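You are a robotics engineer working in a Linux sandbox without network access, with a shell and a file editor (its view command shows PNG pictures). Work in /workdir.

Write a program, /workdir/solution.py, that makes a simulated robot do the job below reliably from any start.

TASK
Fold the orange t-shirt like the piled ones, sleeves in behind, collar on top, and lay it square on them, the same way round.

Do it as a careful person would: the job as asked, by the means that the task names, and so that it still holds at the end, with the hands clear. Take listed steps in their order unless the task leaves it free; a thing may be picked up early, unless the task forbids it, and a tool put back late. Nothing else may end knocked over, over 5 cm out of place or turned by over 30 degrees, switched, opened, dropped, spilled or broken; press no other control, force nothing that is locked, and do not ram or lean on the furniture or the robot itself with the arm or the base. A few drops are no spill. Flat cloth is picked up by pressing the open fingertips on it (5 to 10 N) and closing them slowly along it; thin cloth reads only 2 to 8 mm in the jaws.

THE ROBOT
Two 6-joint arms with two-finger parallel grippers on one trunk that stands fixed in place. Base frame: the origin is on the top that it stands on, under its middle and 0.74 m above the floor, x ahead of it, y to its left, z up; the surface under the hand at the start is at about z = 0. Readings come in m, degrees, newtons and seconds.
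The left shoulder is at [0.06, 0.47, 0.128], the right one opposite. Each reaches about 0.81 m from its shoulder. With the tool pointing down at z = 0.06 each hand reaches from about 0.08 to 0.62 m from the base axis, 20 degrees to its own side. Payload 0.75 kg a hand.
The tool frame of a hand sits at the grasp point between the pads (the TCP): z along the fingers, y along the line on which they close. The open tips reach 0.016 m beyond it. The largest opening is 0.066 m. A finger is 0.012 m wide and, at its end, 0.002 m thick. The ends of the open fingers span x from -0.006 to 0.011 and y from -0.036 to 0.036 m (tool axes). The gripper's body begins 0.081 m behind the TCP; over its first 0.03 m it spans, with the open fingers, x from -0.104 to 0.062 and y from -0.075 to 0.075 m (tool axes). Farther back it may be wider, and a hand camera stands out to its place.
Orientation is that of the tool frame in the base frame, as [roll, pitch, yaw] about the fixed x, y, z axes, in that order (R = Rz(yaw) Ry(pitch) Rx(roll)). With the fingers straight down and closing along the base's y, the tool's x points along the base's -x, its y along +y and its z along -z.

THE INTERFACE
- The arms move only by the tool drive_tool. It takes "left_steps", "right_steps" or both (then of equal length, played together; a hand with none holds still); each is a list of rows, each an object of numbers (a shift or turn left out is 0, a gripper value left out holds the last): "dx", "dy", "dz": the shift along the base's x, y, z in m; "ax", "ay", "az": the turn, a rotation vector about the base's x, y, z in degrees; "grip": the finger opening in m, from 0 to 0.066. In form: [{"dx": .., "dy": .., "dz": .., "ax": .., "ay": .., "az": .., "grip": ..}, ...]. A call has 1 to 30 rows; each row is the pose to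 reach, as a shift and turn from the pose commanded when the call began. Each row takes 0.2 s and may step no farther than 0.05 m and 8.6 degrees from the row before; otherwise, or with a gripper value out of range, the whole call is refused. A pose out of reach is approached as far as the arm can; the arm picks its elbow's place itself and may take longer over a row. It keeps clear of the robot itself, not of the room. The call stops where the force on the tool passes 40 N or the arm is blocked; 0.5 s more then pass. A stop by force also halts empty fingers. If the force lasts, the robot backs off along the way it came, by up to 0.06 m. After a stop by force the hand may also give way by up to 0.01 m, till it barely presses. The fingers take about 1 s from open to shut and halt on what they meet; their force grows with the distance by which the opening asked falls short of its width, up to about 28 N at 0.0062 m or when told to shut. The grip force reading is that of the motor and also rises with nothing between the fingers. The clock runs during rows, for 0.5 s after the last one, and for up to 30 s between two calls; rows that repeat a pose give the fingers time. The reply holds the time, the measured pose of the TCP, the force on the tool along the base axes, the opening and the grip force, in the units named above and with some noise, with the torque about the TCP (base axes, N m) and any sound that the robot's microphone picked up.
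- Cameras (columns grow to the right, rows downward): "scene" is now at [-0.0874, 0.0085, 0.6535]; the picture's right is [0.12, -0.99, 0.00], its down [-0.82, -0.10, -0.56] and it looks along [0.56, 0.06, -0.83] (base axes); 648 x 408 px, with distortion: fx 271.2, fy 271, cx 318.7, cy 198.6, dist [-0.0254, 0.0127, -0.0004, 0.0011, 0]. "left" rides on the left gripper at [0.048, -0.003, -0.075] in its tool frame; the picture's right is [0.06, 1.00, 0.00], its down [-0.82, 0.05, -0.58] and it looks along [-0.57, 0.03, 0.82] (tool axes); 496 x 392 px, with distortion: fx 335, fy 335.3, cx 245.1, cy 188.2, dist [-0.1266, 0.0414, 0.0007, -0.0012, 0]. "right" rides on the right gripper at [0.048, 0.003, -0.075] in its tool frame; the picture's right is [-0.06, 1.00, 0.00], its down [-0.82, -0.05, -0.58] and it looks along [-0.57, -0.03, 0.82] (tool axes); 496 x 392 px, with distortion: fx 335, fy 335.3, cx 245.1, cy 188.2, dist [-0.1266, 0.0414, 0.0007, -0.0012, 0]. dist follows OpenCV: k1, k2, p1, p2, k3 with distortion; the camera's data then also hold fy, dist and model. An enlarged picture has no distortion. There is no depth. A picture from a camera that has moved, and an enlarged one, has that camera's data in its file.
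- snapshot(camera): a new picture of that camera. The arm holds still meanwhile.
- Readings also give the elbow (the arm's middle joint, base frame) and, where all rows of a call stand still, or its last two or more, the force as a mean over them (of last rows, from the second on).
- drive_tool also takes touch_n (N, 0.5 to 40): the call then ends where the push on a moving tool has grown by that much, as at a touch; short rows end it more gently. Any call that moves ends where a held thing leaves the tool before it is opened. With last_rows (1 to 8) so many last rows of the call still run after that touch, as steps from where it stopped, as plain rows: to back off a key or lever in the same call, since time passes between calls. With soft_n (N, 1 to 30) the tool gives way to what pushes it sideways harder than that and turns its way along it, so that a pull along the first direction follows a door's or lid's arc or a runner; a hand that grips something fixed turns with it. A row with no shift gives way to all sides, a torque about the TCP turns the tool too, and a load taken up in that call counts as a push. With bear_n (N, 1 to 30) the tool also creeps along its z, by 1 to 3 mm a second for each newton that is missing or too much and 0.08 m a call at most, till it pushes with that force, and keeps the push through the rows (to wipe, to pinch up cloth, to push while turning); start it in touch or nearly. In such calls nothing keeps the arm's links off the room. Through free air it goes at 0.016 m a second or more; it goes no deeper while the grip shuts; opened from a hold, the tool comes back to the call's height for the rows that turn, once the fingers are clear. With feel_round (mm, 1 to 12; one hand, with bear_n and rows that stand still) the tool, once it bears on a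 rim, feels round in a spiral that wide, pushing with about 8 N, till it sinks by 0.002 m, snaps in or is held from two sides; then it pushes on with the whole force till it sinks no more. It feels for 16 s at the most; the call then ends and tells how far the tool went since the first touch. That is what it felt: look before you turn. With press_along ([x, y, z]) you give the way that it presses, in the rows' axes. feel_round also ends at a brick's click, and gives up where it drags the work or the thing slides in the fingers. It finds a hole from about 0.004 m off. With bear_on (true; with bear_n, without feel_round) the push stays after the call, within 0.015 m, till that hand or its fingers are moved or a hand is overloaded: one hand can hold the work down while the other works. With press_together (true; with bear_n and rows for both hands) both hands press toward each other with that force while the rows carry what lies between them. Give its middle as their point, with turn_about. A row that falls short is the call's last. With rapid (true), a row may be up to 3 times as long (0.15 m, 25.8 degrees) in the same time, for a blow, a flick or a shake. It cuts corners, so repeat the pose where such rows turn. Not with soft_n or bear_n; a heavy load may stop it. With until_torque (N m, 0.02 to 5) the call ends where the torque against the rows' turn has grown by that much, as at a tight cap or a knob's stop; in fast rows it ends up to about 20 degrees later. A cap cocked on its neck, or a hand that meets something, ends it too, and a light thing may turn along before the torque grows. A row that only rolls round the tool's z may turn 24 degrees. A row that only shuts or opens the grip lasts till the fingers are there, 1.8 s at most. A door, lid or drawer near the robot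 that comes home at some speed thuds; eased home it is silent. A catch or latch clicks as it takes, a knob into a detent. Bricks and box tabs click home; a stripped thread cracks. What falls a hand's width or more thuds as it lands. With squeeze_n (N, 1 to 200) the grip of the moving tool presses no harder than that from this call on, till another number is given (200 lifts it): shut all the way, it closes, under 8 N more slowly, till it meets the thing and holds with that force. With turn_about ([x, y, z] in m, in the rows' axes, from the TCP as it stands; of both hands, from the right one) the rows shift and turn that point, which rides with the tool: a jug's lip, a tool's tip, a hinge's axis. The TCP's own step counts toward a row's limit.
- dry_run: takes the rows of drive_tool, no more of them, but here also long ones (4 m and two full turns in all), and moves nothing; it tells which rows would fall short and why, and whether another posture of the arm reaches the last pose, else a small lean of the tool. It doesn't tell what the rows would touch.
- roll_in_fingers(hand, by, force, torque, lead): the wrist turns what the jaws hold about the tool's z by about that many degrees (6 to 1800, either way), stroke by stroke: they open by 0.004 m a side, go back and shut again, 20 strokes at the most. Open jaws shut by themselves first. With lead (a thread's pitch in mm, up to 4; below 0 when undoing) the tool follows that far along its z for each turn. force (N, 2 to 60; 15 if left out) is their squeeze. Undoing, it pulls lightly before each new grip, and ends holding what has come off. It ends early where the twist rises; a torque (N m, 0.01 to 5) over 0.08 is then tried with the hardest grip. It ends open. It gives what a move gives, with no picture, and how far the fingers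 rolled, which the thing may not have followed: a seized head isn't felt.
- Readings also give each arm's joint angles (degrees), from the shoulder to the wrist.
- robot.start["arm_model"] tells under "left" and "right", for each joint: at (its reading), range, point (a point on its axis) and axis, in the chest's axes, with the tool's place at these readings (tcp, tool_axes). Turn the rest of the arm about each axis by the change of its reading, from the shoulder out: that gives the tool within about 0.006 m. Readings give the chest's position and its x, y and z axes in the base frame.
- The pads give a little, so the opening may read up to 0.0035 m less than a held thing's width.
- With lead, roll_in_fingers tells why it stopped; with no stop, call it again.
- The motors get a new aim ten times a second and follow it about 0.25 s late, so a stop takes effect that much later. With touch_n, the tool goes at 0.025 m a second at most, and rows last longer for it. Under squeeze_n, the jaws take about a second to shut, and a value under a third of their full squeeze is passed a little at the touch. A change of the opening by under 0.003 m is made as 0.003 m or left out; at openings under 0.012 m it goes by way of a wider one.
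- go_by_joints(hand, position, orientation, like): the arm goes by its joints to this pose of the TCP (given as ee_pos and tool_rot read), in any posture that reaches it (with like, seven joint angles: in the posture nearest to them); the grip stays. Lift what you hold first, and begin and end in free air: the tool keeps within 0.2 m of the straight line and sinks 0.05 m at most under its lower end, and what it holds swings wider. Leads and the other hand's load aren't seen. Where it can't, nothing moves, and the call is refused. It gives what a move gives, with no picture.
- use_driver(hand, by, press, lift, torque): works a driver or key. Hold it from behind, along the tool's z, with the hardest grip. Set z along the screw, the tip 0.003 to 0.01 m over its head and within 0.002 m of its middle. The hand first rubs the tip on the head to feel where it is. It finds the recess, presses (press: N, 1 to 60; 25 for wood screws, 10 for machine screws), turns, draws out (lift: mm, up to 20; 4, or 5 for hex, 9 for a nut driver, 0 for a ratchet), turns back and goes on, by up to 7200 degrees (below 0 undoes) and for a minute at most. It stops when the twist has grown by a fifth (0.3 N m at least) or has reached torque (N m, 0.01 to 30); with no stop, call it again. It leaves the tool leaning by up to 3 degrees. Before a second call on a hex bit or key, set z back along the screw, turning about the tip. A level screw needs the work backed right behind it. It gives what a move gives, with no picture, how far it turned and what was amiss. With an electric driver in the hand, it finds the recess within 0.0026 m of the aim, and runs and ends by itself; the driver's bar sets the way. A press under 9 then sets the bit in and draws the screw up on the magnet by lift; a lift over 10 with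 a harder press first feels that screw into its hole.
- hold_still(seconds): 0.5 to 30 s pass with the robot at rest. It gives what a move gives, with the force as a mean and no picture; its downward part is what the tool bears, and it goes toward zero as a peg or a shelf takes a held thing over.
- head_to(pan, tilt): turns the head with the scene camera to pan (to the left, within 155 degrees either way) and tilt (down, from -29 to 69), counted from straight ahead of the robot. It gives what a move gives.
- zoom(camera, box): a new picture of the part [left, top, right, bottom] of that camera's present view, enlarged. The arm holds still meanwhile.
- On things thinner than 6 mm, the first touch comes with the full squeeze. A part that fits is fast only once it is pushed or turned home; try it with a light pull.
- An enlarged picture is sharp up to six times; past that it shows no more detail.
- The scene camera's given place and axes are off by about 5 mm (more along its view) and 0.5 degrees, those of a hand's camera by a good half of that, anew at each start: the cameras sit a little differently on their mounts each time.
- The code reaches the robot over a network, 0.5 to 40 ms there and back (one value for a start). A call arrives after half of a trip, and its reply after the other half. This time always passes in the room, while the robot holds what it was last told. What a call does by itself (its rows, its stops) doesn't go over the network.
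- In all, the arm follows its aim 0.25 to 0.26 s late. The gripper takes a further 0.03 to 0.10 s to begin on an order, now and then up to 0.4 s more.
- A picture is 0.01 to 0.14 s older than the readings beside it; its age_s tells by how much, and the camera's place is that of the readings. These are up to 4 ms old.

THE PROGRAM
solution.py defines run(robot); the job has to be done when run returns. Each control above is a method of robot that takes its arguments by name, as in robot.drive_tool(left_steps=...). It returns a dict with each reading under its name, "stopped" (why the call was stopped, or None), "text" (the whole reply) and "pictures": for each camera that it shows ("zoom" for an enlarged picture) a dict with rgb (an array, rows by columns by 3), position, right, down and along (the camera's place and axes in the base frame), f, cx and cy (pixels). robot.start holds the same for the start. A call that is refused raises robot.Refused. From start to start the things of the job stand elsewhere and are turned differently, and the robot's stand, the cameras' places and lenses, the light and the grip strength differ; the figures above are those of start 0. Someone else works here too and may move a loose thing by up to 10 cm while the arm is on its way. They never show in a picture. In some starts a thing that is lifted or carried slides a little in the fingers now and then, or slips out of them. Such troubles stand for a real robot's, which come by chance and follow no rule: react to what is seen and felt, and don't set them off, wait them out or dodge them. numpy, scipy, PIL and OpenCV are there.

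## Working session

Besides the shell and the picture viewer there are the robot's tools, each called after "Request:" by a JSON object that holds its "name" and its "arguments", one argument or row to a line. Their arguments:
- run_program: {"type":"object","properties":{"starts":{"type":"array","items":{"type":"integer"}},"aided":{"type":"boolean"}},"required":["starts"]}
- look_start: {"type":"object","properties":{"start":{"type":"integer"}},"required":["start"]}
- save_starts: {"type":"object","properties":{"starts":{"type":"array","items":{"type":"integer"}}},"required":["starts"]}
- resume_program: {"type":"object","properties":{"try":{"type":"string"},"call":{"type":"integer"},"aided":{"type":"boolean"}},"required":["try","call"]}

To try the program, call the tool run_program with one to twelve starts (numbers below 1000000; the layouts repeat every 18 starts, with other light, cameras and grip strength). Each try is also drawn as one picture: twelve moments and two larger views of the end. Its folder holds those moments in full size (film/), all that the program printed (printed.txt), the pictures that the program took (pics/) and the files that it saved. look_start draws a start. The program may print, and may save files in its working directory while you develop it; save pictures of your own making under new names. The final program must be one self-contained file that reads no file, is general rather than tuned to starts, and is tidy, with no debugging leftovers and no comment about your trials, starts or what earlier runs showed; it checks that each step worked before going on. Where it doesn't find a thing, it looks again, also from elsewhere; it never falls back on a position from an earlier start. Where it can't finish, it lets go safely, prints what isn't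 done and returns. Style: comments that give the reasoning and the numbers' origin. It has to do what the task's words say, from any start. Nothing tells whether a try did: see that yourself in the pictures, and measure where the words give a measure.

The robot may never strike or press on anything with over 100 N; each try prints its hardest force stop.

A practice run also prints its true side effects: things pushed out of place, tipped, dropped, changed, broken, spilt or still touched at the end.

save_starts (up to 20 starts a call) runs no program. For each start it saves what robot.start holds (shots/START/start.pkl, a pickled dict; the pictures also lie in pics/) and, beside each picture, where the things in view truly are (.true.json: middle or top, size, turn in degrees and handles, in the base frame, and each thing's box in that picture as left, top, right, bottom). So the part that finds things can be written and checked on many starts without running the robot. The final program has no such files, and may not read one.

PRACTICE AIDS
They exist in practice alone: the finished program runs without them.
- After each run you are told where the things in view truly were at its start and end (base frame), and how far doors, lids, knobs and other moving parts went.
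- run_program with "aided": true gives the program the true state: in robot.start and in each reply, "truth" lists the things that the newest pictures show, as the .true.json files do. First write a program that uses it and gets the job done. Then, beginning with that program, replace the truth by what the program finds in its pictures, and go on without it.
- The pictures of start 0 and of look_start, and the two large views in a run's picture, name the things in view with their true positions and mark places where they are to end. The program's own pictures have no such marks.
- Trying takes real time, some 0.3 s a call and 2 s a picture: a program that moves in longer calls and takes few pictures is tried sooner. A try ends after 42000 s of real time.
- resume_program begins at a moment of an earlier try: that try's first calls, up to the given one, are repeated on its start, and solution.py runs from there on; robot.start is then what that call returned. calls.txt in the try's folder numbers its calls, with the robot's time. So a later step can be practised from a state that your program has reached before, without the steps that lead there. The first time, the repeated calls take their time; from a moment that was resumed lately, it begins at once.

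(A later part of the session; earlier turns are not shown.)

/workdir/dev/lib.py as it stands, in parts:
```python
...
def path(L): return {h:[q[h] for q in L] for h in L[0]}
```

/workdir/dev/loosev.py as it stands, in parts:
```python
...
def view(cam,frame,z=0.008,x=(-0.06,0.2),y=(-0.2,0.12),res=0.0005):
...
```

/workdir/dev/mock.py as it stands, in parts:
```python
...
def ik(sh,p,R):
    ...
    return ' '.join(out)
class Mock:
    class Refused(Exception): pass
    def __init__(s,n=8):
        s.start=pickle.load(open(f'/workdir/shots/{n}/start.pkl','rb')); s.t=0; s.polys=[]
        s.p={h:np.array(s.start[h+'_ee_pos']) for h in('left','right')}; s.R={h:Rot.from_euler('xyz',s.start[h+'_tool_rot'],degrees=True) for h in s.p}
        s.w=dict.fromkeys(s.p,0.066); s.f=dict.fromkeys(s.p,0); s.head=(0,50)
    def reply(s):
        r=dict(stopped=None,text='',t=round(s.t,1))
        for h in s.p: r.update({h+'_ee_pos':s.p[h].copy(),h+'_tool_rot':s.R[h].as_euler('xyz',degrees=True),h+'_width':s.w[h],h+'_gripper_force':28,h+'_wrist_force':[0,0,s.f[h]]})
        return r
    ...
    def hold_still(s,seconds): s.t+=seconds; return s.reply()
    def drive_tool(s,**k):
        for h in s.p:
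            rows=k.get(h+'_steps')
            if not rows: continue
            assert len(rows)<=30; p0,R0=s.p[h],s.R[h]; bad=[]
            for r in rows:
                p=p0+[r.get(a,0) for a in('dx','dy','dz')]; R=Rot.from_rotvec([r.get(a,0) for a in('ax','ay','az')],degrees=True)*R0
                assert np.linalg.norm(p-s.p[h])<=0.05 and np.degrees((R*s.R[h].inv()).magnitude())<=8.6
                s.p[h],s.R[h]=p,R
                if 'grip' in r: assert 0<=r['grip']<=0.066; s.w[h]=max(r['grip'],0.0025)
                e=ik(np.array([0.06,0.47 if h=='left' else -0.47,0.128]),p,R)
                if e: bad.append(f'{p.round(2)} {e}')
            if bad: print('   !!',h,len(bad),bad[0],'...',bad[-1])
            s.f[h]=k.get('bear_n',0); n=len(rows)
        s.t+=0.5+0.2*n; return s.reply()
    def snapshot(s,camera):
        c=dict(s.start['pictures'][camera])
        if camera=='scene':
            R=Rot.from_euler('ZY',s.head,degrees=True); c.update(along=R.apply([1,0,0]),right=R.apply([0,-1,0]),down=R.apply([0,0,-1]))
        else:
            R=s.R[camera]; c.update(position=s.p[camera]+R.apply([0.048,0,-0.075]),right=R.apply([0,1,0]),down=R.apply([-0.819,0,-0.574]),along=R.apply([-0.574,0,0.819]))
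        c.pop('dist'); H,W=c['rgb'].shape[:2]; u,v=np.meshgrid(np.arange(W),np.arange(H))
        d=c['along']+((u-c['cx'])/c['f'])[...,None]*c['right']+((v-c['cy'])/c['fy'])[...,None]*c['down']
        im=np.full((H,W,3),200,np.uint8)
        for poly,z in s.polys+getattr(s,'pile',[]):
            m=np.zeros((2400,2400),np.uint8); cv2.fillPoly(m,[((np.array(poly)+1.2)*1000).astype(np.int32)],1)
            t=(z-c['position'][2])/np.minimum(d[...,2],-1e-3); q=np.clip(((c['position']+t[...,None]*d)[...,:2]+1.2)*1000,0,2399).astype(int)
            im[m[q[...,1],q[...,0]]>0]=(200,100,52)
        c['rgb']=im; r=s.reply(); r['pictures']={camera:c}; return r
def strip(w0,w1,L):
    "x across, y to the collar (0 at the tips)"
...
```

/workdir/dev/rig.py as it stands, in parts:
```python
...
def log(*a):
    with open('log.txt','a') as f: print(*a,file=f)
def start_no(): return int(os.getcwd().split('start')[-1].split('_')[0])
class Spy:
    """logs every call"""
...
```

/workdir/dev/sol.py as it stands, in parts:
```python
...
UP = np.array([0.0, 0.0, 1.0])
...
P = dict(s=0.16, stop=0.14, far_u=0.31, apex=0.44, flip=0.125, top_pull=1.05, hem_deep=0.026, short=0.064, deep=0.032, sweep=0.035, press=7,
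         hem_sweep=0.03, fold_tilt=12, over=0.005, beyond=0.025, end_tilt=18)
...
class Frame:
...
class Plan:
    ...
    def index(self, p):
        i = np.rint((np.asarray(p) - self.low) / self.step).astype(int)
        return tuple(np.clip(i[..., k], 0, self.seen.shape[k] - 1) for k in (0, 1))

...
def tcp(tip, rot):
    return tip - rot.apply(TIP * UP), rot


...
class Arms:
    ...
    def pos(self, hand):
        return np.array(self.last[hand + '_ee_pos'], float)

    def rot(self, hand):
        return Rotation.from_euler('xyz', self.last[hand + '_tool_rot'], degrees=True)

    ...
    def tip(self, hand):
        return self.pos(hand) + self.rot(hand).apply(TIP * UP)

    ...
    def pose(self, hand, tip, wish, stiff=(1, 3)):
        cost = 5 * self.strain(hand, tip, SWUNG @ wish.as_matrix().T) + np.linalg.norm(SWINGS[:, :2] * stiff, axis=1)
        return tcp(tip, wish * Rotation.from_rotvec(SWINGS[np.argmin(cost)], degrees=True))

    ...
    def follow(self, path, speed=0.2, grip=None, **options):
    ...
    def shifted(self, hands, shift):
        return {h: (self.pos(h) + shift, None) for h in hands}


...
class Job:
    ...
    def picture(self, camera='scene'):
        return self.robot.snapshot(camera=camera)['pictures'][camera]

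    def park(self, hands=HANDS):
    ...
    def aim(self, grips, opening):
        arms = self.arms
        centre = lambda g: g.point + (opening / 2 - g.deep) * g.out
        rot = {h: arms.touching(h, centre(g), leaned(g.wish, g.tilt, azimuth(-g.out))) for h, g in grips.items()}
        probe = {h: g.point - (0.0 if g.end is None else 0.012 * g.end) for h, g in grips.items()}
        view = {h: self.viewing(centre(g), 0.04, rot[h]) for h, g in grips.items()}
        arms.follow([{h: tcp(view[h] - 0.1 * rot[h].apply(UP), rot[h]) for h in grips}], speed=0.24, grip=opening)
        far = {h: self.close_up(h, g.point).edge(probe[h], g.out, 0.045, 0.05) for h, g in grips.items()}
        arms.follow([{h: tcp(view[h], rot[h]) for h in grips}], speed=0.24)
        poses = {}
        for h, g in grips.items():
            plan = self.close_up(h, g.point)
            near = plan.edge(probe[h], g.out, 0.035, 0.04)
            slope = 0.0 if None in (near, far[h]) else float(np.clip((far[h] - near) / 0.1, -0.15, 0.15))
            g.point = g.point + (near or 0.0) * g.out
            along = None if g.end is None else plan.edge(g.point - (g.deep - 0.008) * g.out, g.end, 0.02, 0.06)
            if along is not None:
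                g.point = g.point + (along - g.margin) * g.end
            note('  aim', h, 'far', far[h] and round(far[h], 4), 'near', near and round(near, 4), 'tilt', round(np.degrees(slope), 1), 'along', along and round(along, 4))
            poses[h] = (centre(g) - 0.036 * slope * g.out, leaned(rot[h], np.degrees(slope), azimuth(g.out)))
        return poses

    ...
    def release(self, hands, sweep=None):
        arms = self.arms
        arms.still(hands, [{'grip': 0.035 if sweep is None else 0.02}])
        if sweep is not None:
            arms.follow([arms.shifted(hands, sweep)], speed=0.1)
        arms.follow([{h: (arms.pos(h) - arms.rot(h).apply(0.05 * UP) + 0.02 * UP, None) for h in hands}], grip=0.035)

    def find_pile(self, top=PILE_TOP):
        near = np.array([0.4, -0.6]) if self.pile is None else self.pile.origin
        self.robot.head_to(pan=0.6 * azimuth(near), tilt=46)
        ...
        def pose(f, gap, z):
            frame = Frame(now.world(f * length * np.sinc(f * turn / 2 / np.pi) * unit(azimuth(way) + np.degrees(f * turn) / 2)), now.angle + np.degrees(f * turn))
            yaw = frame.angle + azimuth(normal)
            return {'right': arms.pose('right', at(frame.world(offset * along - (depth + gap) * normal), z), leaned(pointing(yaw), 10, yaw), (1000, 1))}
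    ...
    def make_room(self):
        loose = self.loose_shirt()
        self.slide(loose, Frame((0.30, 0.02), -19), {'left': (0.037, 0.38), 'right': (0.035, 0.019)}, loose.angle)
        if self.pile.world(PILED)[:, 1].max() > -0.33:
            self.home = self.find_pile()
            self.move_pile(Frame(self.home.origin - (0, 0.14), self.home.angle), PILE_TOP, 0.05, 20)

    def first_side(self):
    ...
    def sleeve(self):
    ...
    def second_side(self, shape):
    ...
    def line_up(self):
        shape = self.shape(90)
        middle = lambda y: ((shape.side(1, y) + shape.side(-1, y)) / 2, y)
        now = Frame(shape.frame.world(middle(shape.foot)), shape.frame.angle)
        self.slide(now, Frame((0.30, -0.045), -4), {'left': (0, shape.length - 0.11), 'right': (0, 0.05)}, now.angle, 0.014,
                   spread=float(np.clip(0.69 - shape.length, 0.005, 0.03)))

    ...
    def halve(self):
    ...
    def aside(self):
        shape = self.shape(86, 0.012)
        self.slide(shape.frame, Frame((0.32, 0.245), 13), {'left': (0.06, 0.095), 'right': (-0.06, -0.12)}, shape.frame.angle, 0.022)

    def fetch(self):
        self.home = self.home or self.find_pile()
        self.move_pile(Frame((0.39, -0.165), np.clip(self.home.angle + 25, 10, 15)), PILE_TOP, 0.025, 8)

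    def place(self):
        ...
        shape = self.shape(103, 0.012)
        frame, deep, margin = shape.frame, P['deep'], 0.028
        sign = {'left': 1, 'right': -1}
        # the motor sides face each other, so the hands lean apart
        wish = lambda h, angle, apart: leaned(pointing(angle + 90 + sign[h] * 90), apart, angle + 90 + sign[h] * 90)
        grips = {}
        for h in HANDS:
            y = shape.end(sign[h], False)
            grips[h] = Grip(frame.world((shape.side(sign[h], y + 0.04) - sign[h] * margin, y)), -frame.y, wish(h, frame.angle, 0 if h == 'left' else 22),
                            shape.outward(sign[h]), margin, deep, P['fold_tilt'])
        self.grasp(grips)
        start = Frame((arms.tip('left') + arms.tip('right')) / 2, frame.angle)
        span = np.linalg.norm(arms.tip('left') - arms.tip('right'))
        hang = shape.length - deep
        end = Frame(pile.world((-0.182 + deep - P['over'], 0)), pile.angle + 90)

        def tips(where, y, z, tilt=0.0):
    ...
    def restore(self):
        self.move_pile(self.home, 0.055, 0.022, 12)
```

View /workdir/view/s.png

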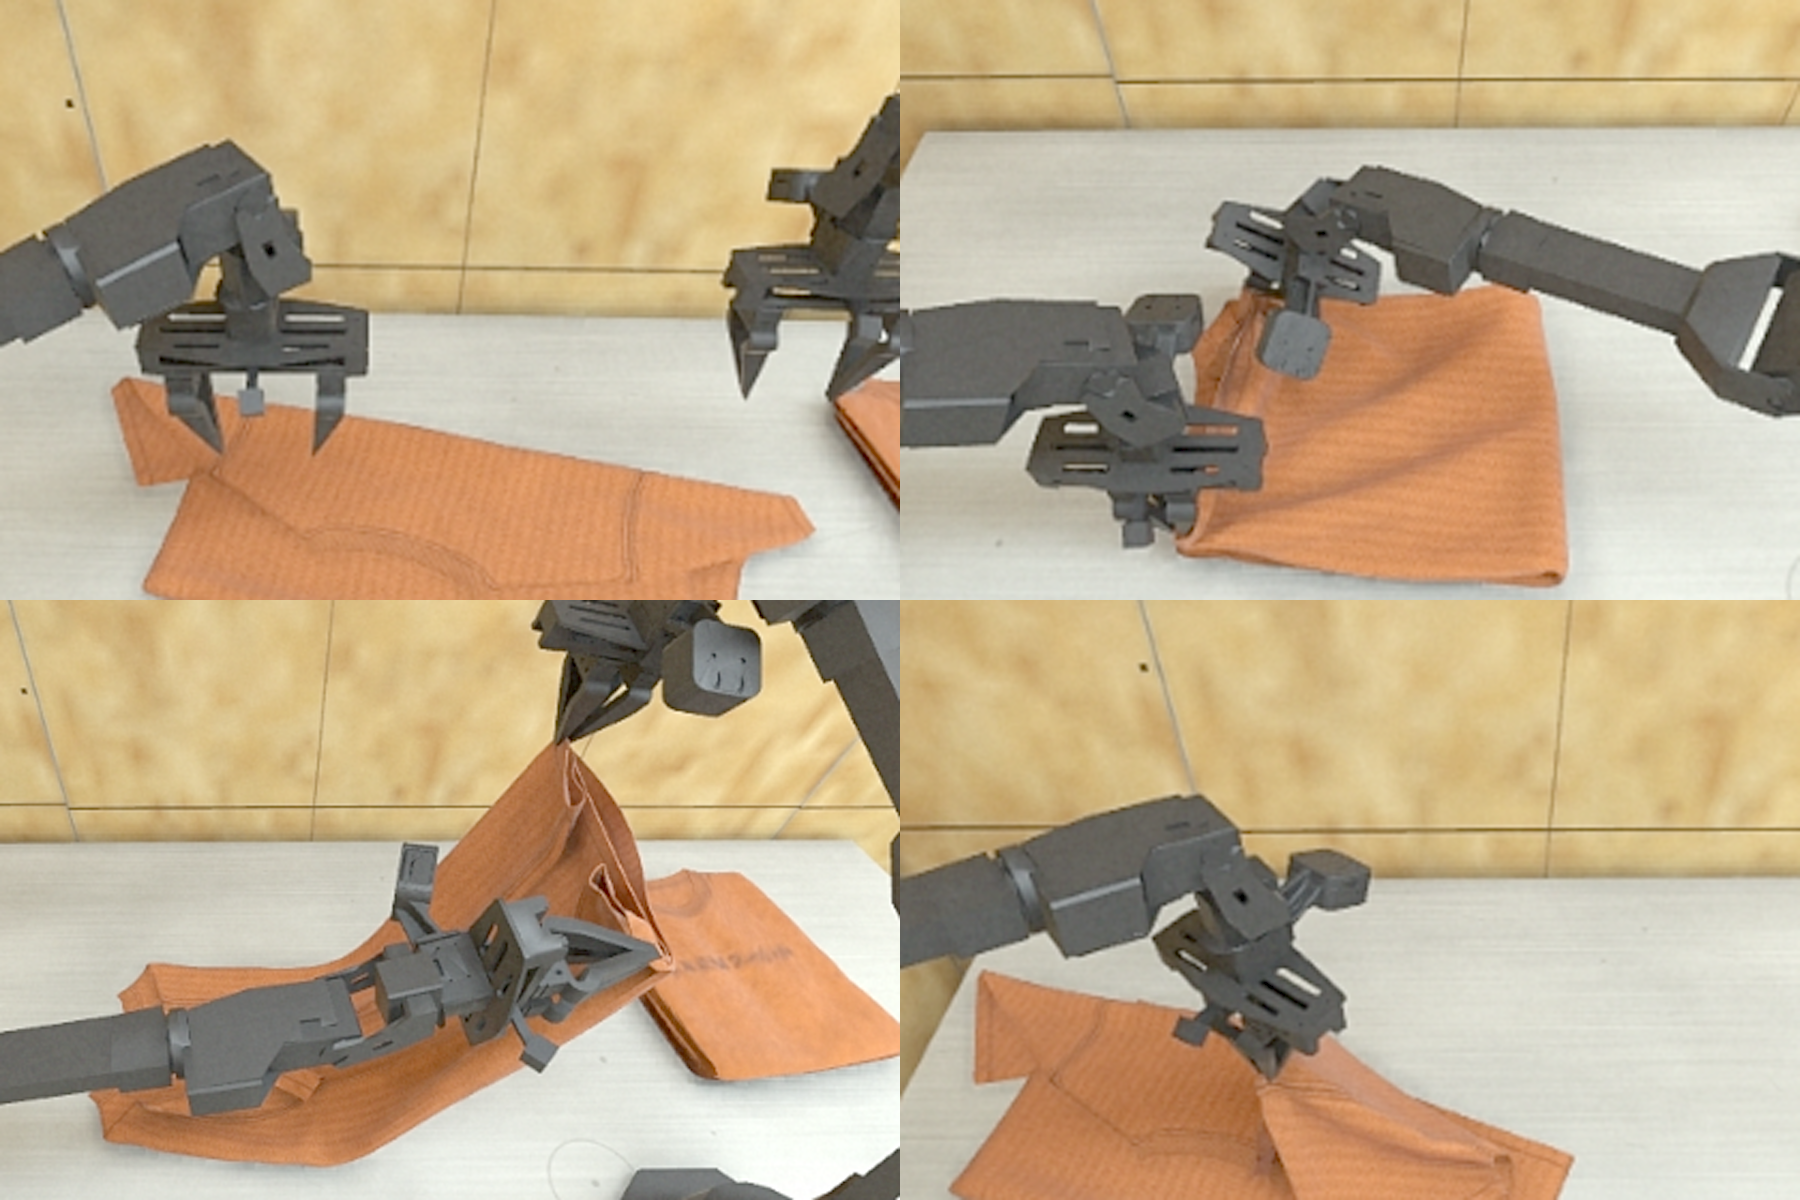

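```bash
cd /workdir; python - <<'E'
s=open('dev/mock.py').read()
s=s.replace("class Mock:",'''BALLS=np.array([(-0.09,0,-0.112,0.03),(-0.05,0,-0.13,0.018),(0.05,0,-0.078,0.014)]+[(x,y,-0.093,0.018) for x in(-0.02,0.02) for y in(-0.06,-0.03,0,0.03,0.06)]+[(0,0,z,0.032) for z in(-0.13,-0.165,-0.2)]+[(0,0,-0.04,0.022)])
def balls(sh,p,R):
    w=p-R.apply([0,0,0.2])-sh; az=np.arctan2(w[1],w[0]); r=np.hypot(w[0],w[1]); d=min(np.linalg.norm(w),0.6); a,b=0.306,0.30
    up=np.arctan2(w[2],r)+np.arccos((a*a+d*d-b*b)/(2*a*d)); el=a*np.array([np.cos(az)*np.cos(up),np.sin(az)*np.cos(up),np.sin(up)])
    arm=[(*(sh+el+(w-el)*f),0.035) for f in np.linspace(0,1,8)]
    return np.vstack([np.c_[p+R.apply(BALLS[:,:3]),BALLS[:,3]],arm])
class Mock:''')
a=s.index("    def drive_tool"); b=s.index("    def snapshot")
s=s[:a]+'''    def drive_tool(s,**k):
        import traceback
        who='.'.join([f.name for f in traceback.extract_stack()[-6:-1] if f.name not in('drive','follow','still','<module>')][-2:])
        SH={h:np.array([0.06,0.47 if h=='left' else -0.47,0.128]) for h in s.p}
        base={h:(s.p[h],s.R[h]) for h in s.p}; hs=[h for h in s.p if k.get(h+'_steps')]; n=len(k[hs[0]+'_steps']); assert n<=30
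        bad={h:[] for h in s.p}; gap=(9,); pole=(9,); low=(9,)
        for i in range(n):
            for h in hs:
                r=k[h+'_steps'][i]; p0,R0=base[h]
                p=p0+[r.get(a,0) for a in('dx','dy','dz')]; R=Rot.from_rotvec([r.get(a,0) for a in('ax','ay','az')],degrees=True)*R0
                assert np.linalg.norm(p-s.p[h])<=0.05 and np.degrees((R*s.R[h].inv()).magnitude())<=8.6
                s.p[h],s.R[h]=p,R
                if 'grip' in r: assert 0<=r['grip']<=0.066; s.w[h]=max(r['grip'],0.0025)
                e=ik(SH[h],p,R)
                if e: bad[h].append(f'{p.round(2)} {e}')
                s.f[h]=k.get('bear_n',0)
            B={h:balls(SH[h],s.p[h],s.R[h]) for h in s.p}; L,R_=B['left'],B['right']
            d=np.linalg.norm(L[:,None,:3]-R_[None,:,:3],axis=-1)-L[:,None,3]-R_[None,:,3]
            gap=min(gap,(round(d.min(),3),np.unravel_index(d.argmin(),d.shape),tuple(s.p['left'].round(2)),tuple(s.p['right'].round(2))))
            for h in hs:
                d=np.hypot(B[h][:,0],B[h][:,1])-B[h][:,3]-np.where(B[h][:,2]<0.12,0.055,0.03); pole=min(pole,(round(d.min(),3),h,int(d.argmin()),tuple(s.p[h].round(2))))
                d=B[h][:13,2]-B[h][:13,3]; low=min(low,(round(d.min(),3),h,int(d.argmin()),tuple(s.p[h].round(2))))
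        f=lambda t:str(t).replace('np.float64','').replace('np.int64','')
        for h in hs:
            if bad[h]: print('   !!',who,h,len(bad[h]),bad[h][0],'...',bad[h][-1])
        if gap[0]<0.035: print('   !! gap',who,f(gap))
        if pole[0]<0.03: print('   !! pole',who,f(pole))
        if low[0]<0.03: print('   !! low',who,f(low))
        s.t+=0.5+0.2*n; return s.reply()
'''+s[b:]
open('dev/mock.py','w').write(s)
E
python dev/t2.py 2>&1 | grep -E '!!|^t|Error|^--|==|Failed' | cut -c1-200 | head -60
```

```text
===== {}
-- second
   !! grasp.aim right 1 [ 0.57 -0.28  0.16] far 0.605 ... [ 0.57 -0.28  0.16] far 0.605
-- halve
   !! grasp.aim left 1 [ 0.16 -0.05  0.15] far 0.606 ... [ 0.16 -0.05  0.15] far 0.606
-- aside
-- fetch
-- place
   !! grasp.aim left 2 [0.46 0.1  0.16] far 0.606 ... [0.47 0.08 0.15] far 0.623
   !! grasp.aim left 1 [0.47 0.09 0.12] far 0.609 ... [0.47 0.09 0.12] far 0.609
   !! gap place.grasp ((0.034), ((0), (0)), ((0.47), (0.11), (0.05)), ((0.24), (0.06), (0.05)))
   !! gap place.grasp ((0.034), ((0), (0)), ((0.47), (0.11), (0.02)), ((0.24), (0.06), (0.02)))
   !! gap grasp.bear ((0.034), ((0), (0)), ((0.47), (0.11), (0.02)), ((0.24), (0.06), (0.02)))
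   !! gap place.grasp ((0.034), ((0), (0)), ((0.47), (0.11), (0.02)), ((0.24), (0.06), (0.02)))
   !! gap place.grasp ((0.034), ((0), (0)), ((0.47), (0.11), (0.02)), ((0.24), (0.06), (0.02)))
   !! gap place.carry ((0.034), ((0), (0)), ((0.47), (0.11), (0.04)), ((0.24), (0.06), (0.04)))
   !! pole place.release ((0.028), 'left', 23, ((0.16), (-0.08), (0.14)))
   !! pole place.park ((0.028), 'left', 23, ((0.16), (-0.08), (0.14)))
-- restore
t 224.3000000000001
===== {'s': 0.06}
-- second
   !! grasp.aim right 1 [ 0.57 -0.28  0.16] far 0.605 ... [ 0.57 -0.28  0.16] far 0.605
-- halve
   !! grasp.aim left 1 [ 0.16 -0.05  0.15] far 0.606 ... [ 0.16 -0.05  0.15] far 0.606
-- aside
-- fetch
-- place
   !! grasp.aim left 2 [0.46 0.1  0.16] far 0.606 ... [0.47 0.08 0.15] far 0.623
   !! grasp.aim left 1 [0.47 0.09 0.12] far 0.609 ... [0.47 0.09 0.12] far 0.609
   !! gap place.grasp ((0.034), ((0), (0)), ((0.47), (0.11), (0.05)), ((0.24), (0.06), (0.05)))
   !! gap place.grasp ((0.034), ((0), (0)), ((0.47), (0.11), (0.02)), ((0.24), (0.06), (0.02)))
   !! gap grasp.bear ((0.034), ((0), (0)), ((0.47), (0.11), (0.02)), ((0.24), (0.06), (0.02)))
   !! gap place.grasp ((0.034), ((0), (0)), ((0.47), (0.11), (0.02)), ((0.24), (0.06), (0.02)))
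   !! gap place.grasp ((0.034), ((0), (0)), ((0.47), (0.11), (0.02)), ((0.24), (0.06), (0.02)))
   !! gap place.carry ((0.034), ((0), (0)), ((0.47), (0.11), (0.04)), ((0.24), (0.06), (0.04)))
   !! place.carry right 1 [ 0.35 -0.02  0.41] far 0.601 ... [ 0.35 -0.02  0.41] far 0.601
   !! pole place.release ((0.018), 'left', 22, ((0.15), (-0.1), (0.14)))
   !! pole place.park ((0.018), 'left', 22, ((0.15), (-0.1), (0.14)))
-- restore
t 246.90000000000015
===== {'s': 0}
-- second
   !! grasp.aim right 1 [ 0.57 -0.28  0.16] far 0.605 ... [ 0.57 -0.28  0.16] far 0.605
-- halve
   !! grasp.aim left 1 [ 0.16 -0.05  0.15] far 0.606 ... [ 0.16 -0.05  0.15] far 0.606
-- aside
-- fetch
-- place
   !! grasp.aim left 2 [0.46 0.1  0.16] far 0.606 ... [0.47 0.08 0.15] far 0.623
   !! grasp.aim left 1 [0.47 0.09 0.12] far 0.609 ... [0.47 0.09 0.12] far 0.609
   !! gap place.grasp ((0.034), ((0), (0)), ((0.47), (0.11), (0.05)), ((0.24), (0.06), (0.05)))
   !! gap place.grasp ((0.034), ((0), (0)), ((0.47), (0.11), (0.02)), ((0.24), (0.06), (0.02)))
   !! gap grasp.bear ((0.034), ((0), (0)), ((0.47), (0.11), (0.02)), ((0.24), (0.06), (0.02)))
   !! gap place.grasp ((0.034), ((0), (0)), ((0.47), (0.11), (0.02)), ((0.24), (0.06), (0.02)))
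   !! gap place.grasp ((0.034), ((0), (0)), ((0.47), (0.11), (0.02)), ((0.24), (0.06), (0.02)))
   !! gap place.carry ((0.034), ((0), (0)), ((0.47), (0.11), (0.04)), ((0.24), (0.06), (0.04)))
   !! place.carry right 1 [ 0.35 -0.02  0.41] far 0.601 ... [ 0.35 -0.02  0.41] far 0.601
   !! pole place.release ((0.018), 'left', 22, ((0.15), (-0.1), (0.14)))
   !! pole place.park ((0.018), 'left', 22, ((0.15), (-0.1), (0.14)))
```

```bash
cd /workdir; python - <<'E'
s=open('dev/sol.py').read()
s=s.replace("arms.follow([{h: tcp(view[h] - 0.1 * rot[h].apply(UP), rot[h]) for h in grips}], speed=0.24, grip=opening)",
"arms.follow([{h: arms.pose(h, view[h] - 0.1 * rot[h].apply(UP), rot[h], (1000, 1)) for h in grips}], speed=0.24, grip=opening)")
s=s.replace("""        if sweep is not None:
            arms.follow([arms.shifted(hands, sweep)], speed=0.1)
        arms.follow([{h: (arms.pos(h) - arms.rot(h).apply(0.05 * UP) + 0.02 * UP, None) for h in hands}], grip=0.035)
""","""        if sweep is not None:
            arms.follow([arms.shifted(hands, sweep)], speed=0.1)
            arms.follow([arms.shifted(hands, 0.06 * UP)], grip=0.035)
        else:
            arms.follow([{h: (arms.pos(h) - arms.rot(h).apply(0.05 * UP) + 0.02 * UP, None) for h in hands}], grip=0.035)
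""")
s=s.replace("Frame((0.32, 0.245), 13)","Frame((0.315, 0.262), 13)").replace("0 if h == 'left' else 22","0 if h == 'left' else 24")
open('dev/sol.py','w').write(s)
E
python dev/t2.py 2>&1 | grep -E '!!|^t|Error|^--|==|Failed' | cut -c1-200 | head -60; time python dev/t2.py v | sed -n 1,150p | cut -c1-150
```

```text
===== {}
-- second
-- halve
   !! pole grasp.aim ((-0.02), 'left', 22, ((0.15), (-0.05), (0.15)))
   !! pole grasp.aim ((-0.002), 'left', 22, ((0.15), (-0.05), (0.13)))
   !! halve.release right 2 [0.43 0.12 0.08] far 0.604 ... [0.43 0.12 0.11] far 0.611
   !! halve.park right 1 [0.43 0.12 0.12] far 0.614 ... [0.43 0.12 0.12] far 0.614
-- aside
-- fetch
-- place
   !! pole grasp.aim ((0.022), 'right', 24, ((0.15), (0.03), (0.14)))
   !! pole grasp.aim ((0.029), 'right', 24, ((0.16), (0.03), (0.12)))
-- restore
t 225.30000000000013
===== {'s': 0.06}
-- second
-- halve
   !! pole grasp.aim ((-0.02), 'left', 22, ((0.15), (-0.05), (0.15)))
   !! pole grasp.aim ((-0.002), 'left', 22, ((0.15), (-0.05), (0.13)))
   !! halve.release right 2 [0.43 0.12 0.08] far 0.604 ... [0.43 0.12 0.11] far 0.611
   !! halve.park right 1 [0.43 0.12 0.12] far 0.614 ... [0.43 0.12 0.12] far 0.614
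-- aside
-- fetch
-- place
   !! pole grasp.aim ((0.022), 'right', 24, ((0.15), (0.03), (0.14)))
   !! pole grasp.aim ((0.029), 'right', 24, ((0.16), (0.03), (0.12)))
-- restore
t 247.30000000000018
===== {'s': 0}
-- second
-- halve
   !! pole grasp.aim ((-0.02), 'left', 22, ((0.15), (-0.05), (0.15)))
   !! pole grasp.aim ((-0.002), 'left', 22, ((0.15), (-0.05), (0.13)))
   !! halve.release right 2 [0.43 0.12 0.08] far 0.604 ... [0.43 0.12 0.11] far 0.611
   !! halve.park right 1 [0.43 0.12 0.12] far 0.614 ... [0.43 0.12 0.12] far 0.614
-- aside
-- fetch
-- place
   !! pole grasp.aim ((0.022), 'right', 24, ((0.15), (0.03), (0.14)))
   !! pole grasp.aim ((0.029), 'right', 24, ((0.16), (0.03), (0.12)))
-- restore
t 249.10000000000016
===== {}
  1 park                   t=2.7 (0s) L [240 560 300] Fz 0 w 66.0/28 | R [ 240 -560  300] Fz 0 w 66.0/28 
  3   [scene]
pile Frame([ 0.471 -0.682], -18.9) 1.0 
  5   [scene]
loose Frame([ 0.44 -0.22], 5.0) 1.0
  6 slide.slide            t=7.4 (0s) L [444 162  73] Fz 0 w 12.0/28 | R [ 473 -198   73] Fz 0 w 12.0/28 
  7 slide.slide            t=8.3 (0s) L [444 162  28] Fz 0 w 12.0/28 | R [ 473 -198   28] Fz 0 w 12.0/28 
  8 slide.bear             t=9.8 (0s) L [444 162  28] Fz 3 w 12.0/28 | R [ 473 -198   28] Fz 3 w 12.0/28 
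  9 slide.slide            t=12.7 (0s) L [459 367  28] Fz 3 w 12.0/28 | R [339  26  28] Fz 3 w 12.0/28 
 10 slide.park             t=16.2 (0s) L [240 560 300] Fz 0 w 12.0/28 | R [ 240 -560  300] Fz 0 w 12.0/28 
 11   [scene]
loose Frame([0.3  0.02], -19.0) 1.0
 12 grasp.aim              t=19.3 (1s) L [302 -33 140] Fz 0 w 37.0/28 
 13   [left]
 14 grasp.aim              t=20.4 (1s) L [322 -80  54] Fz 0 w 37.0/28 
 15   [left]
  aim left far -0.0 near -0.0 tilt -0.0 along 0.031
 16 first_side.grasp       t=21.5 (1s) L [ 336 -131   46] Fz 0 w 37.0/28 
 17 first_side.grasp       t=22.4 (1s) L [ 336 -131   19] Fz 0 w 37.0/28 
 18 grasp.bear             t=23.7 (1s) L [ 336 -131   19] Fz 7 w 37.0/28 
 19   [left]
 20 first_side.grasp       t=24.4 (1s) L [ 336 -131   19] Fz 7 w 18.5/28 
 21 first_side.grasp       t=25.1 (1s) L [ 336 -131   19] Fz 7 w 2.5/28 
 22   [left]
 23 first_side.carry       t=27.6 (1s) L [336 133 233] Fz 0 w 2.5/28 
 24   [scene]
 25 grasp.aim              t=30.3 (1s) R [291 -85 155] Fz 0 w 39.0/28 
 26   [right]
 27 grasp.aim              t=31.4 (1s) R [296 -76  56] Fz 0 w 39.0/28 
 28   [right]
  aim right far -0.0 near -0.0 tilt -0.0 along None
 29 first_side.grasp       t=32.3 (1s) R [314 -80  48] Fz 0 w 39.0/28 
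 30 first_side.grasp       t=33.2 (1s) R [314 -80  21] Fz 0 w 39.0/28 
 31 grasp.bear             t=34.5 (1s) R [314 -80  21] Fz 7 w 39.0/28 
 32   [right]
 33 first_side.grasp       t=35.2 (1s) R [314 -80  21] Fz 7 w 19.5/28 
 34 first_side.grasp       t=35.9 (1s) R [314 -80  21] Fz 7 w 2.5/28 
 35   [right]
 36 first_side.carry       t=41.8 (1s) L [553 249 664] Fz 0 w 2.5/28 | R [ 550 -260  567] Fz 0 w 2.5/28 
 37   [scene]
 39   [scene]
 41 first_side.carry       t=48.3 (1s) L [ 93 248 249] Fz 0 w 2.5/28 | R [ 147 -260  156] Fz 0 w 2.5/28 
 42   [scene]
 43 first_side.carry       t=50.8 (1s) L [343 248  34] Fz 0 w 2.5/28 | R [ 235 -260   34] Fz 0 w 2.5/28 
 44   [scene]
 45 first_side.release     t=51.5 (1s) L [343 248  34] Fz 0 w 35.0/28 | R [ 235 -260   34] Fz 0 w 35.0/28 
 46 first_side.release     t=52.4 (1s) L [343 248 104] Fz 0 w 35.0/28 | R [ 235 -260  104] Fz 0 w 35.0/28 
 47 first_side.park        t=55.5 (1s) L [240 560 300] Fz 0 w 35.0/28 | R [ 240 -560  300] Fz 0 w 35.0/28 
-- second
 48   [scene]
Shape Frame([0.37  0.065], 2.7) length 0.688 widths 0.429 0.382 collar->low 0.183 ->high 0.246 notch 0.021 area 0.288
  sleeve sticks out 0.057997539564465385 at 0.1346492024943288
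 49   [scene]
Shape Frame([0.376 0.061], -0.0) length 0.691 widths 0.392 0.392 collar->low 0.142 ->high 0.250 notch 0.021 area 0.281
  sleeve sticks out -0.0 at 0.6922843576215609
 50 grasp.aim              t=58.4 (1s) L [587 319 154] Fz 0 w 39.0/28 | R [ 568 -288  154] Fz 0 w 39.0/28 
 51   [left]
 52   [right]
 53 grasp.aim              t=59.5 (1s) L [594 301  56] Fz 0 w 39.0/28 | R [ 557 -281   56] Fz 0 w 39.0/28 
 54   [left]
  aim left far -0.001 near -0.001 tilt -0.0 along None
 55   [right]
  aim right far None near -0.001 tilt 0.0 along 0.018
 56 second_side.grasp      t=60.4 (2s) L [613 282  48] Fz 0 w 39.0/28 | R [ 552 -263   48] Fz 0 w 39.0/28 
 57 second_side.grasp      t=61.3 (2s) L [613 282  21] Fz 0 w 39.0/28 | R [ 552 -263   21] Fz 0 w 39.0/28 
 58 grasp.bear             t=62.6 (2s) L [613 282  21] Fz 7 w 39.0/28 | R [ 552 -263   21] Fz 7 w 39.0/28 
 59   [left]
 60   [right]
 61 second_side.grasp      t=63.3 (2s) L [613 282  21] Fz 7 w 19.5/28 | R [ 552 -263   21] Fz 7 w 19.5/28 
 62 second_side.grasp      t=64.0 (2s) L [613 282  21] Fz 7 w 2.5/28 | R [ 552 -263   21] Fz 7 w 2.5/28 
 63   [left]
 64   [right]
  flap {'left': array([ 0.16690282, -0.08968873]), 'right': array([ 0.10446952, -0.63183394])} {'left': np.float64(-110.58019265003702), 'right': 0.0}
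 65 second_side.carry      t=67.9 (2s) L [342 279  56] Fz 0 w 2.5/28 | R [ 391 -263   48] Fz 0 w 2.5/28 
 66   [scene]
 67   [scene]
  widths [] []
  more {'left': np.float64(0.05007084721791299), 'right': np.float64(0.031340855300757565)}
 68 second_side.carry      t=68.8 (2s) L [292 280  34] Fz 0 w 2.5/28 | R [ 360 -263   34] Fz 0 w 2.5/28 
 69   [scene]
 70 second_side.release    t=69.5 (2s) L [292 280  34] Fz 0 w 35.0/28 | R [ 360 -263   34] Fz 0 w 35.0/28 
 71 second_side.release    t=70.4 (2s) L [292 280 104] Fz 0 w 35.0/28 | R [ 360 -263  104] Fz 0 w 35.0/28 
 72 second_side.park       t=74.9 (2s) L [240 560 300] Fz 0 w 35.0/28 | R [ 240 -560  300] Fz 0 w 35.0/28 
-- halve
 73   [scene]
Shape Frame([0.309 0.055], 0.0) length 0.691 widths 0.286 0.286 collar->low 0.143 ->high 0.143 notch 0.021 area 0.194
 74 slide.slide            t=77.2 (2s) L [309 299  75] Fz 0 w 12.0/28 | R [ 309 -232   75] Fz 0 w 12.0/28 
 75 slide.slide            t=78.1 (2s) L [309 299  30] Fz 0 w 12.0/28 | R [ 309 -232   30] Fz 0 w 12.0/28 
 76 slide.bear             t=79.6 (2s) L [309 299  30] Fz 3 w 12.0/28 | R [ 309 -232   30] Fz 3 w 12.0/28 
 77 slide.slide            t=82.1 (2s) L [341 537  30] Fz 3 w 12.0/28 | R [303   2  30] Fz 3 w 12.0/28 
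 78 slide.park             t=85.6 (2s) L [240 560 300] Fz 0 w 12.0/28 | R [ 240 -560  300] Fz 0 w 12.0/28 
 79   [scene]
Shape Frame([0.323 0.292], -4.0) length 0.690 widths 0.287 0.287 collar->low 0.144 ->high 0.144 notch 0.021 area 0.194
   !! pole aim.g ((-0.02), 'left', 22, ((0.15), (-0.05), (0.15)))
 80 grasp.aim              t=88.9 (2s) L [150 -52 152] Fz 0 w 39.0/28 | R [401 -67 155] Fz 0 w 39.0/28 
 81   [left]
 82   [right]
   !! pole aim.g ((-0.002), 'left', 22, ((0.15), (-0.05), (0.13)))
 83 grasp.aim              t=90.4 (2s) L [159 -37  56] Fz 0 w 39.0/28 | R [402 -52  56] Fz 0 w 39.0/28 
 84   [left]
  aim left far None near -0.003 tilt 0.0 along 0.022
 85   [right]
  aim right far 0.001 near 0.001 tilt -0.0 along 0.021
 86 halve.grasp            t=91.3 (2s) L [179 -29  49] Fz 0 w 39.0/28 | R [420 -47  49] Fz 0 w 39.0/28 
 87 halve.grasp            t=92.2 (2s) L [179 -29  22] Fz 0 w 39.0/28 | R [420 -47  22] Fz 0 w 39.0/28 
 88 grasp.bear             t=93.5 (2s) L [179 -29  22] Fz 7 w 39.0/28 | R [420 -47  22] Fz 7 w 39.0/28 
 89   [left]
 90   [right]
 91 halve.grasp            t=94.2 (2s) L [179 -29  22] Fz 7 w 19.5/28 | R [420 -47  22] Fz 7 w 19.5/28 
 92 halve.grasp            t=94.9 (2s) L [179 -29  22] Fz 7 w 2.5/28 | R [420 -47  22] Fz 7 w 2.5/28 
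 93   [left]
 94   [right]
 95 halve.carry            t=98.4 (2s) L [ 167 -195  440] Fz 0 w 2.5/28 | R [ 405 -239  451] Fz 0 w 2.5/28 
 96   [scene]
 97   [scene]
  collar line 0.205 []
 98 halve.carry            t=102.5 (2s) L [186  78  76] Fz 0 w 2.5/28 | R [424  56  75] Fz 0 w 2.5/28 
 99   [scene]
100   [left]
  collar line 0.205 []
101   [right]
  collar line 0.205 []
102 halve.carry            t=103.6 (3s) L [189 113  40] Fz 0 w 2.5/28 | R [425  89  38] Fz 0 w 2.5/28 
103   [scene]
104   [left]
105   [right]
106 halve.release          t=104.3 (3s) L [189 113  40] Fz 0 w 20.0/28 | R [425  89  38] Fz 0 w 20.0/28 
107 halve.release          t=105.2 (3s) L [191 143  50] Fz 0 w 20.0/28 | R [427 119  48] Fz 0 w 20.0/28 
   !! release.g right 2 [0.43 0.12 0.08] far 0.604 ... [0.43 0.12 0.11] far 0.611
108 halve.release          t=106.1 (3s) L [191 143 110] Fz 0 w 35.0/28 | R [427 119 108] Fz 0 w 35.0/28 
   !! park.g right 1 [0.43 0.12 0.12] far 0.614 ... [0.43 0.12 0.12] far 0.614
109 halve.park             t=110.0 (3s) L [240 560 300] Fz 0 w 35.0/28 | R [ 240 -560  300] Fz 0 w 35.0/28 
-- aside
110   [scene]
Shape Frame([ 0.304 -0.019], -4.0) length 0.356 widths 0.285 0.284 collar->low 0.142 ->high 0.143 notch 0.020 area 0.098
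111 slide.slide            t=112.9 (3s) L [370  72  83] Fz 0 w 12.0/28 | R [ 236 -135   83] Fz 0 w 12.0/28 
112 slide.slide            t=113.8 (3s) L [370  72  38] Fz 0 w 12.0/28 | R [ 236 -135   38] Fz 0 w 12.0/28 
113 slide.bear             t=115.3 (3s) L [370  72  38] Fz 3 w 12.0/28 | R [ 236 -135   38] Fz 3 w 12.0/28 
114 slide.slide            t=118.2 (3s) L [352 368  38] Fz 3 w 12.0/28 | R [280 127  37] Fz 3 w 12.0/28 
115 slide.park             t=122.1 (3s) L [240 560 300] Fz 0 w 12.0/28 | R [ 240 -560  300] Fz 0 w 12.0/28 
-- fetch
117   [scene]
pile Frame([ 0.471 -0.682], -18.9) 1.0 
120   [scene]
pile Frame([ 0.471 -0.682], -18.9) 1.0 
  shove Frame([ 0.471 -0.682], -18.9) Frame([ 0.427 -0.398], -3.0) [0. 1.] 0.09989314161276008
122 shove.shove            t=129.8 (3s) R [ 511 -875   21] Fz 0 w 66.0/28 
123 shove.bear             t=131.3 (3s) R [ 511 -875   21] Fz 4 w 66.0/28 
124 shove.shove            t=136.0 (3s) R [ 518 -554   24] Fz 4 w 66.0/28 
real	0m15.854s
user	0m14.640s
sys	0m1.479s
```

```bash
cd /workdir; python - <<'E'
s=open('dev/sol.py').read()
s=s.replace("rot[h].apply(UP), rot[h], (1000, 1)) for h in grips}], speed=0.24, grip=opening)","rot[h].apply(UP), rot[h], (1, 1)) for h in grips}], speed=0.24, grip=opening)")
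s=s.replace("return {h: (self.pos(h) + shift, None) for h in hands}","return {h: self.pose(h, self.tip(h) + shift, self.rot(h), (1, 1)) for h in hands}")
s=s.replace("Frame((0.30, -0.045), -4)","Frame((0.305, -0.035), -4)").replace("shape.length - 0.11)","shape.length - 0.12)")
open('dev/sol.py','w').write(s)
m=open('dev/mock.py').read()
open('dev/mock.py','w').write(m)
E
python dev/t2.py 2>&1 | grep -E '!!|^t|Error|^--|==|Failed|aim' | cut -c1-200 | head -30;  python dev/t2.py v | sed -n 150,215p | cut -c1-150
```

```text
===== {}
  aim left far -0.0 near -0.0 tilt -0.0 along 0.031
  aim right far -0.0 near -0.0 tilt -0.0 along None
-- second
  aim left far -0.001 near -0.001 tilt -0.0 along None
  aim right far -0.001 near -0.001 tilt -0.0 along 0.018
-- halve
  aim left far -0.001 near -0.001 tilt -0.0 along 0.022
  aim right far 0.001 near 0.001 tilt -0.0 along 0.021
-- aside
-- fetch
-- place
   !! pole grasp.aim ((0.022), 'right', 24, ((0.15), (0.03), (0.14)))
  aim left far -0.002 near -0.002 tilt -0.0 along 0.032
  aim right far -0.0 near -0.0 tilt -0.0 along 0.024
-- restore
t 225.1000000000001
===== {'s': 0.06}
  aim right far -0.0 near -0.0 tilt -0.0 along None
-- second
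  aim left far -0.0 near -0.0 tilt -0.0 along None
  aim left far -0.0 near -0.0 tilt -0.0 along None
  aim left far -0.001 near -0.001 tilt -0.0 along None
  aim right far -0.001 near -0.001 tilt -0.0 along 0.018
-- halve
  aim left far -0.001 near -0.001 tilt -0.0 along 0.022
  aim right far 0.001 near 0.001 tilt -0.0 along 0.021
-- aside
-- fetch
-- place
pile Frame([ 0.428 -0.399], -2.9) 1.0 
  shove Frame([ 0.428 -0.399], -2.9) Frame([ 0.39  -0.165], 10.0) [0. 1.] 0.057658269150857686
130 shove.shove            t=145.7 (3s) R [ 476 -583   24] Fz 0 w 66.0/28 
131 shove.bear             t=147.2 (3s) R [ 476 -583   24] Fz 4 w 66.0/28 
132 shove.shove            t=151.1 (3s) R [ 473 -304   24] Fz 4 w 66.0/28 
133 shove.shove            t=152.4 (3s) R [ 480 -344  146] Fz 0 w 66.0/28 
134 shove.park             t=155.7 (3s) R [ 240 -560  300] Fz 0 w 66.0/28 
136   [scene]
pile Frame([ 0.391 -0.165], 10.0) 1.0 
-- place
138   [scene]
Shape Frame([0.315 0.26 ], 12.9) length 0.357 widths 0.284 0.286 collar->low 0.142 ->high 0.142 notch 0.020 area 0.098
   !! pole aim.g ((0.022), 'right', 24, ((0.15), (0.03), (0.14)))
139 grasp.aim              t=162.6 (4s) L [477 103 153] Fz 0 w 45.0/28 | R [153  28 144] Fz 0 w 45.0/28 
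140   [left]
141   [right]
142 grasp.aim              t=163.7 (4s) L [480 121  56] Fz 0 w 45.0/28 | R [189  55  54] Fz 0 w 45.0/28 
143   [left]
  aim left far -0.002 near -0.002 tilt -0.0 along 0.032
144   [right]
  aim right far -0.0 near -0.0 tilt -0.0 along 0.024
145 place.grasp            t=164.8 (4s) L [466 128  50] Fz 0 w 45.0/28 | R [237  75  49] Fz 0 w 45.0/28 
146 place.grasp            t=165.7 (4s) L [466 128  23] Fz 0 w 45.0/28 | R [237  75  22] Fz 0 w 45.0/28 
147 grasp.bear             t=167.0 (4s) L [466 128  23] Fz 7 w 45.0/28 | R [237  75  22] Fz 7 w 45.0/28 
148   [left]
149   [right]
150 place.grasp            t=167.7 (4s) L [466 128  23] Fz 7 w 22.5/28 | R [237  75  22] Fz 7 w 22.5/28 
151 place.grasp            t=168.4 (4s) L [466 128  23] Fz 7 w 2.5/28 | R [237  75  22] Fz 7 w 2.5/28 
152   [left]
153   [right]
154 place.carry            t=171.5 (4s) L [444 240 410] Fz 0 w 2.5/28 | R [221 162 403] Fz 0 w 2.5/28 
155   [scene]
156 place.carry            t=177.6 (4s) L [549 -12 399] Fz 0 w 2.5/28 | R [ 591 -249  408] Fz 0 w 2.5/28 
157   [scene]
158 place.carry            t=180.7 (4s) L [375 -46 255] Fz 0 w 2.5/28 | R [ 421 -280  259] Fz 0 w 2.5/28 
159   [scene]
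160 place.carry            t=183.2 (4s) L [243 -72 114] Fz 0 w 2.5/28 | R [ 284 -304  114] Fz 0 w 2.5/28 
161   [scene]
162   [left]
163   [right]
164 place.carry            t=184.3 (4s) L [213 -77  72] Fz 0 w 2.5/28 | R [ 254 -309   72] Fz 0 w 2.5/28 
165   [scene]
166   [left]
167   [right]
168 place.release          t=185.0 (4s) L [213 -77  72] Fz 0 w 20.0/28 | R [ 254 -309   72] Fz 0 w 20.0/28 
169 place.release          t=185.9 (4s) L [179 -83  78] Fz 0 w 20.0/28 | R [ 220 -316   78] Fz 0 w 20.0/28 
170 place.release          t=186.8 (4s) L [179 -83 138] Fz 0 w 35.0/28 | R [ 220 -316  138] Fz 0 w 35.0/28 
171 place.park             t=190.3 (4s) L [240 560 300] Fz 0 w 35.0/28 | R [ 240 -560  300] Fz 0 w 35.0/28 
172   [scene]
173   [zoom]
-- restore
175   [scene]
pile Frame([ 0.391 -0.166], 9.9) 1.0 
  shove Frame([ 0.391 -0.166], 9.9) Frame([ 0.435 -0.449], -5.9) [-0. -1.] -0.025791978636829808
177 shove.shove            t=196.2 (4s) R [386  13  24] Fz 0 w 66.0/28 
178 shove.bear             t=197.7 (4s) R [386  13  24] Fz 4 w 66.0/28 
179 shove.shove            t=202.4 (4s) R [ 477 -301   24] Fz 4 w 66.0/28 
180 shove.shove            t=203.7 (4s) R [ 481 -261  146] Fz 0 w 66.0/28 
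181 shove.park             t=207.0 (4s) R [ 240 -560  300] Fz 0 w 66.0/28 
183   [scene]
pile Frame([ 0.436 -0.45 ], -5.9) 1.0 
  shove Frame([ 0.436 -0.45 ], -5.9) Frame([ 0.471 -0.682], -18.9) [-0. -1.] 0.010241423276868378
185 shove.shove            t=212.9 (5s) R [ 445 -269   24] Fz 0 w 66.0/28 
186 shove.bear             t=214.4 (5s) R [ 445 -269   24] Fz 4 w 66.0/28 
187 shove.shove            t=218.3 (5s) R [ 511 -535   24] Fz 4 w 66.0/28 
188 shove.shove            t=219.6 (5s) R [ 524 -497  146] Fz 0 w 66.0/28 
```

```bash
cd /workdir; cp dev/sol.py dev/sol_012.py; cat > solution.py <<'E'
import sys; sys.path.insert(0,'/workdir/dev')
import rig, sol_012 as sol, traceback, numpy as np
V={0:dict(),
   1:dict(hem_sweep=0,sweep=0),
   3:dict(deep=0.04,fold_tilt=9),
   5:dict(),
   6:dict(fold_tilt=15,deep=0.026),
   9:dict(hem_sweep=0),
   13:dict(s=0.06),
   17:dict(s=0.06,hem_sweep=0,deep=0.04),
   8:dict(s=0.10),
   2:dict(s=0),
   10:dict(s=0,deep=0.04),
   4:dict(s=0,hem_sweep=0,sweep=0.02)}
def run(robot):
    n=rig.start_no(); sol.note=rig.log; sol.P.update(V.get(n,{})); rig.log(sol.P)
    spy=rig.Spy(robot); job=sol.Job(spy)
    try:
        job.park(); job.find_pile(); job.make_room()
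        job.first_side(); job.second_side(job.sleeve()); job.line_up(); job.halve(); job.aside(); job.fetch(); job.place(); job.restore()
    except Exception:
        rig.log(traceback.format_exc()); job.picture()
E
cp solution.py dev/wrap_012.py
```

```text
(no output)
```

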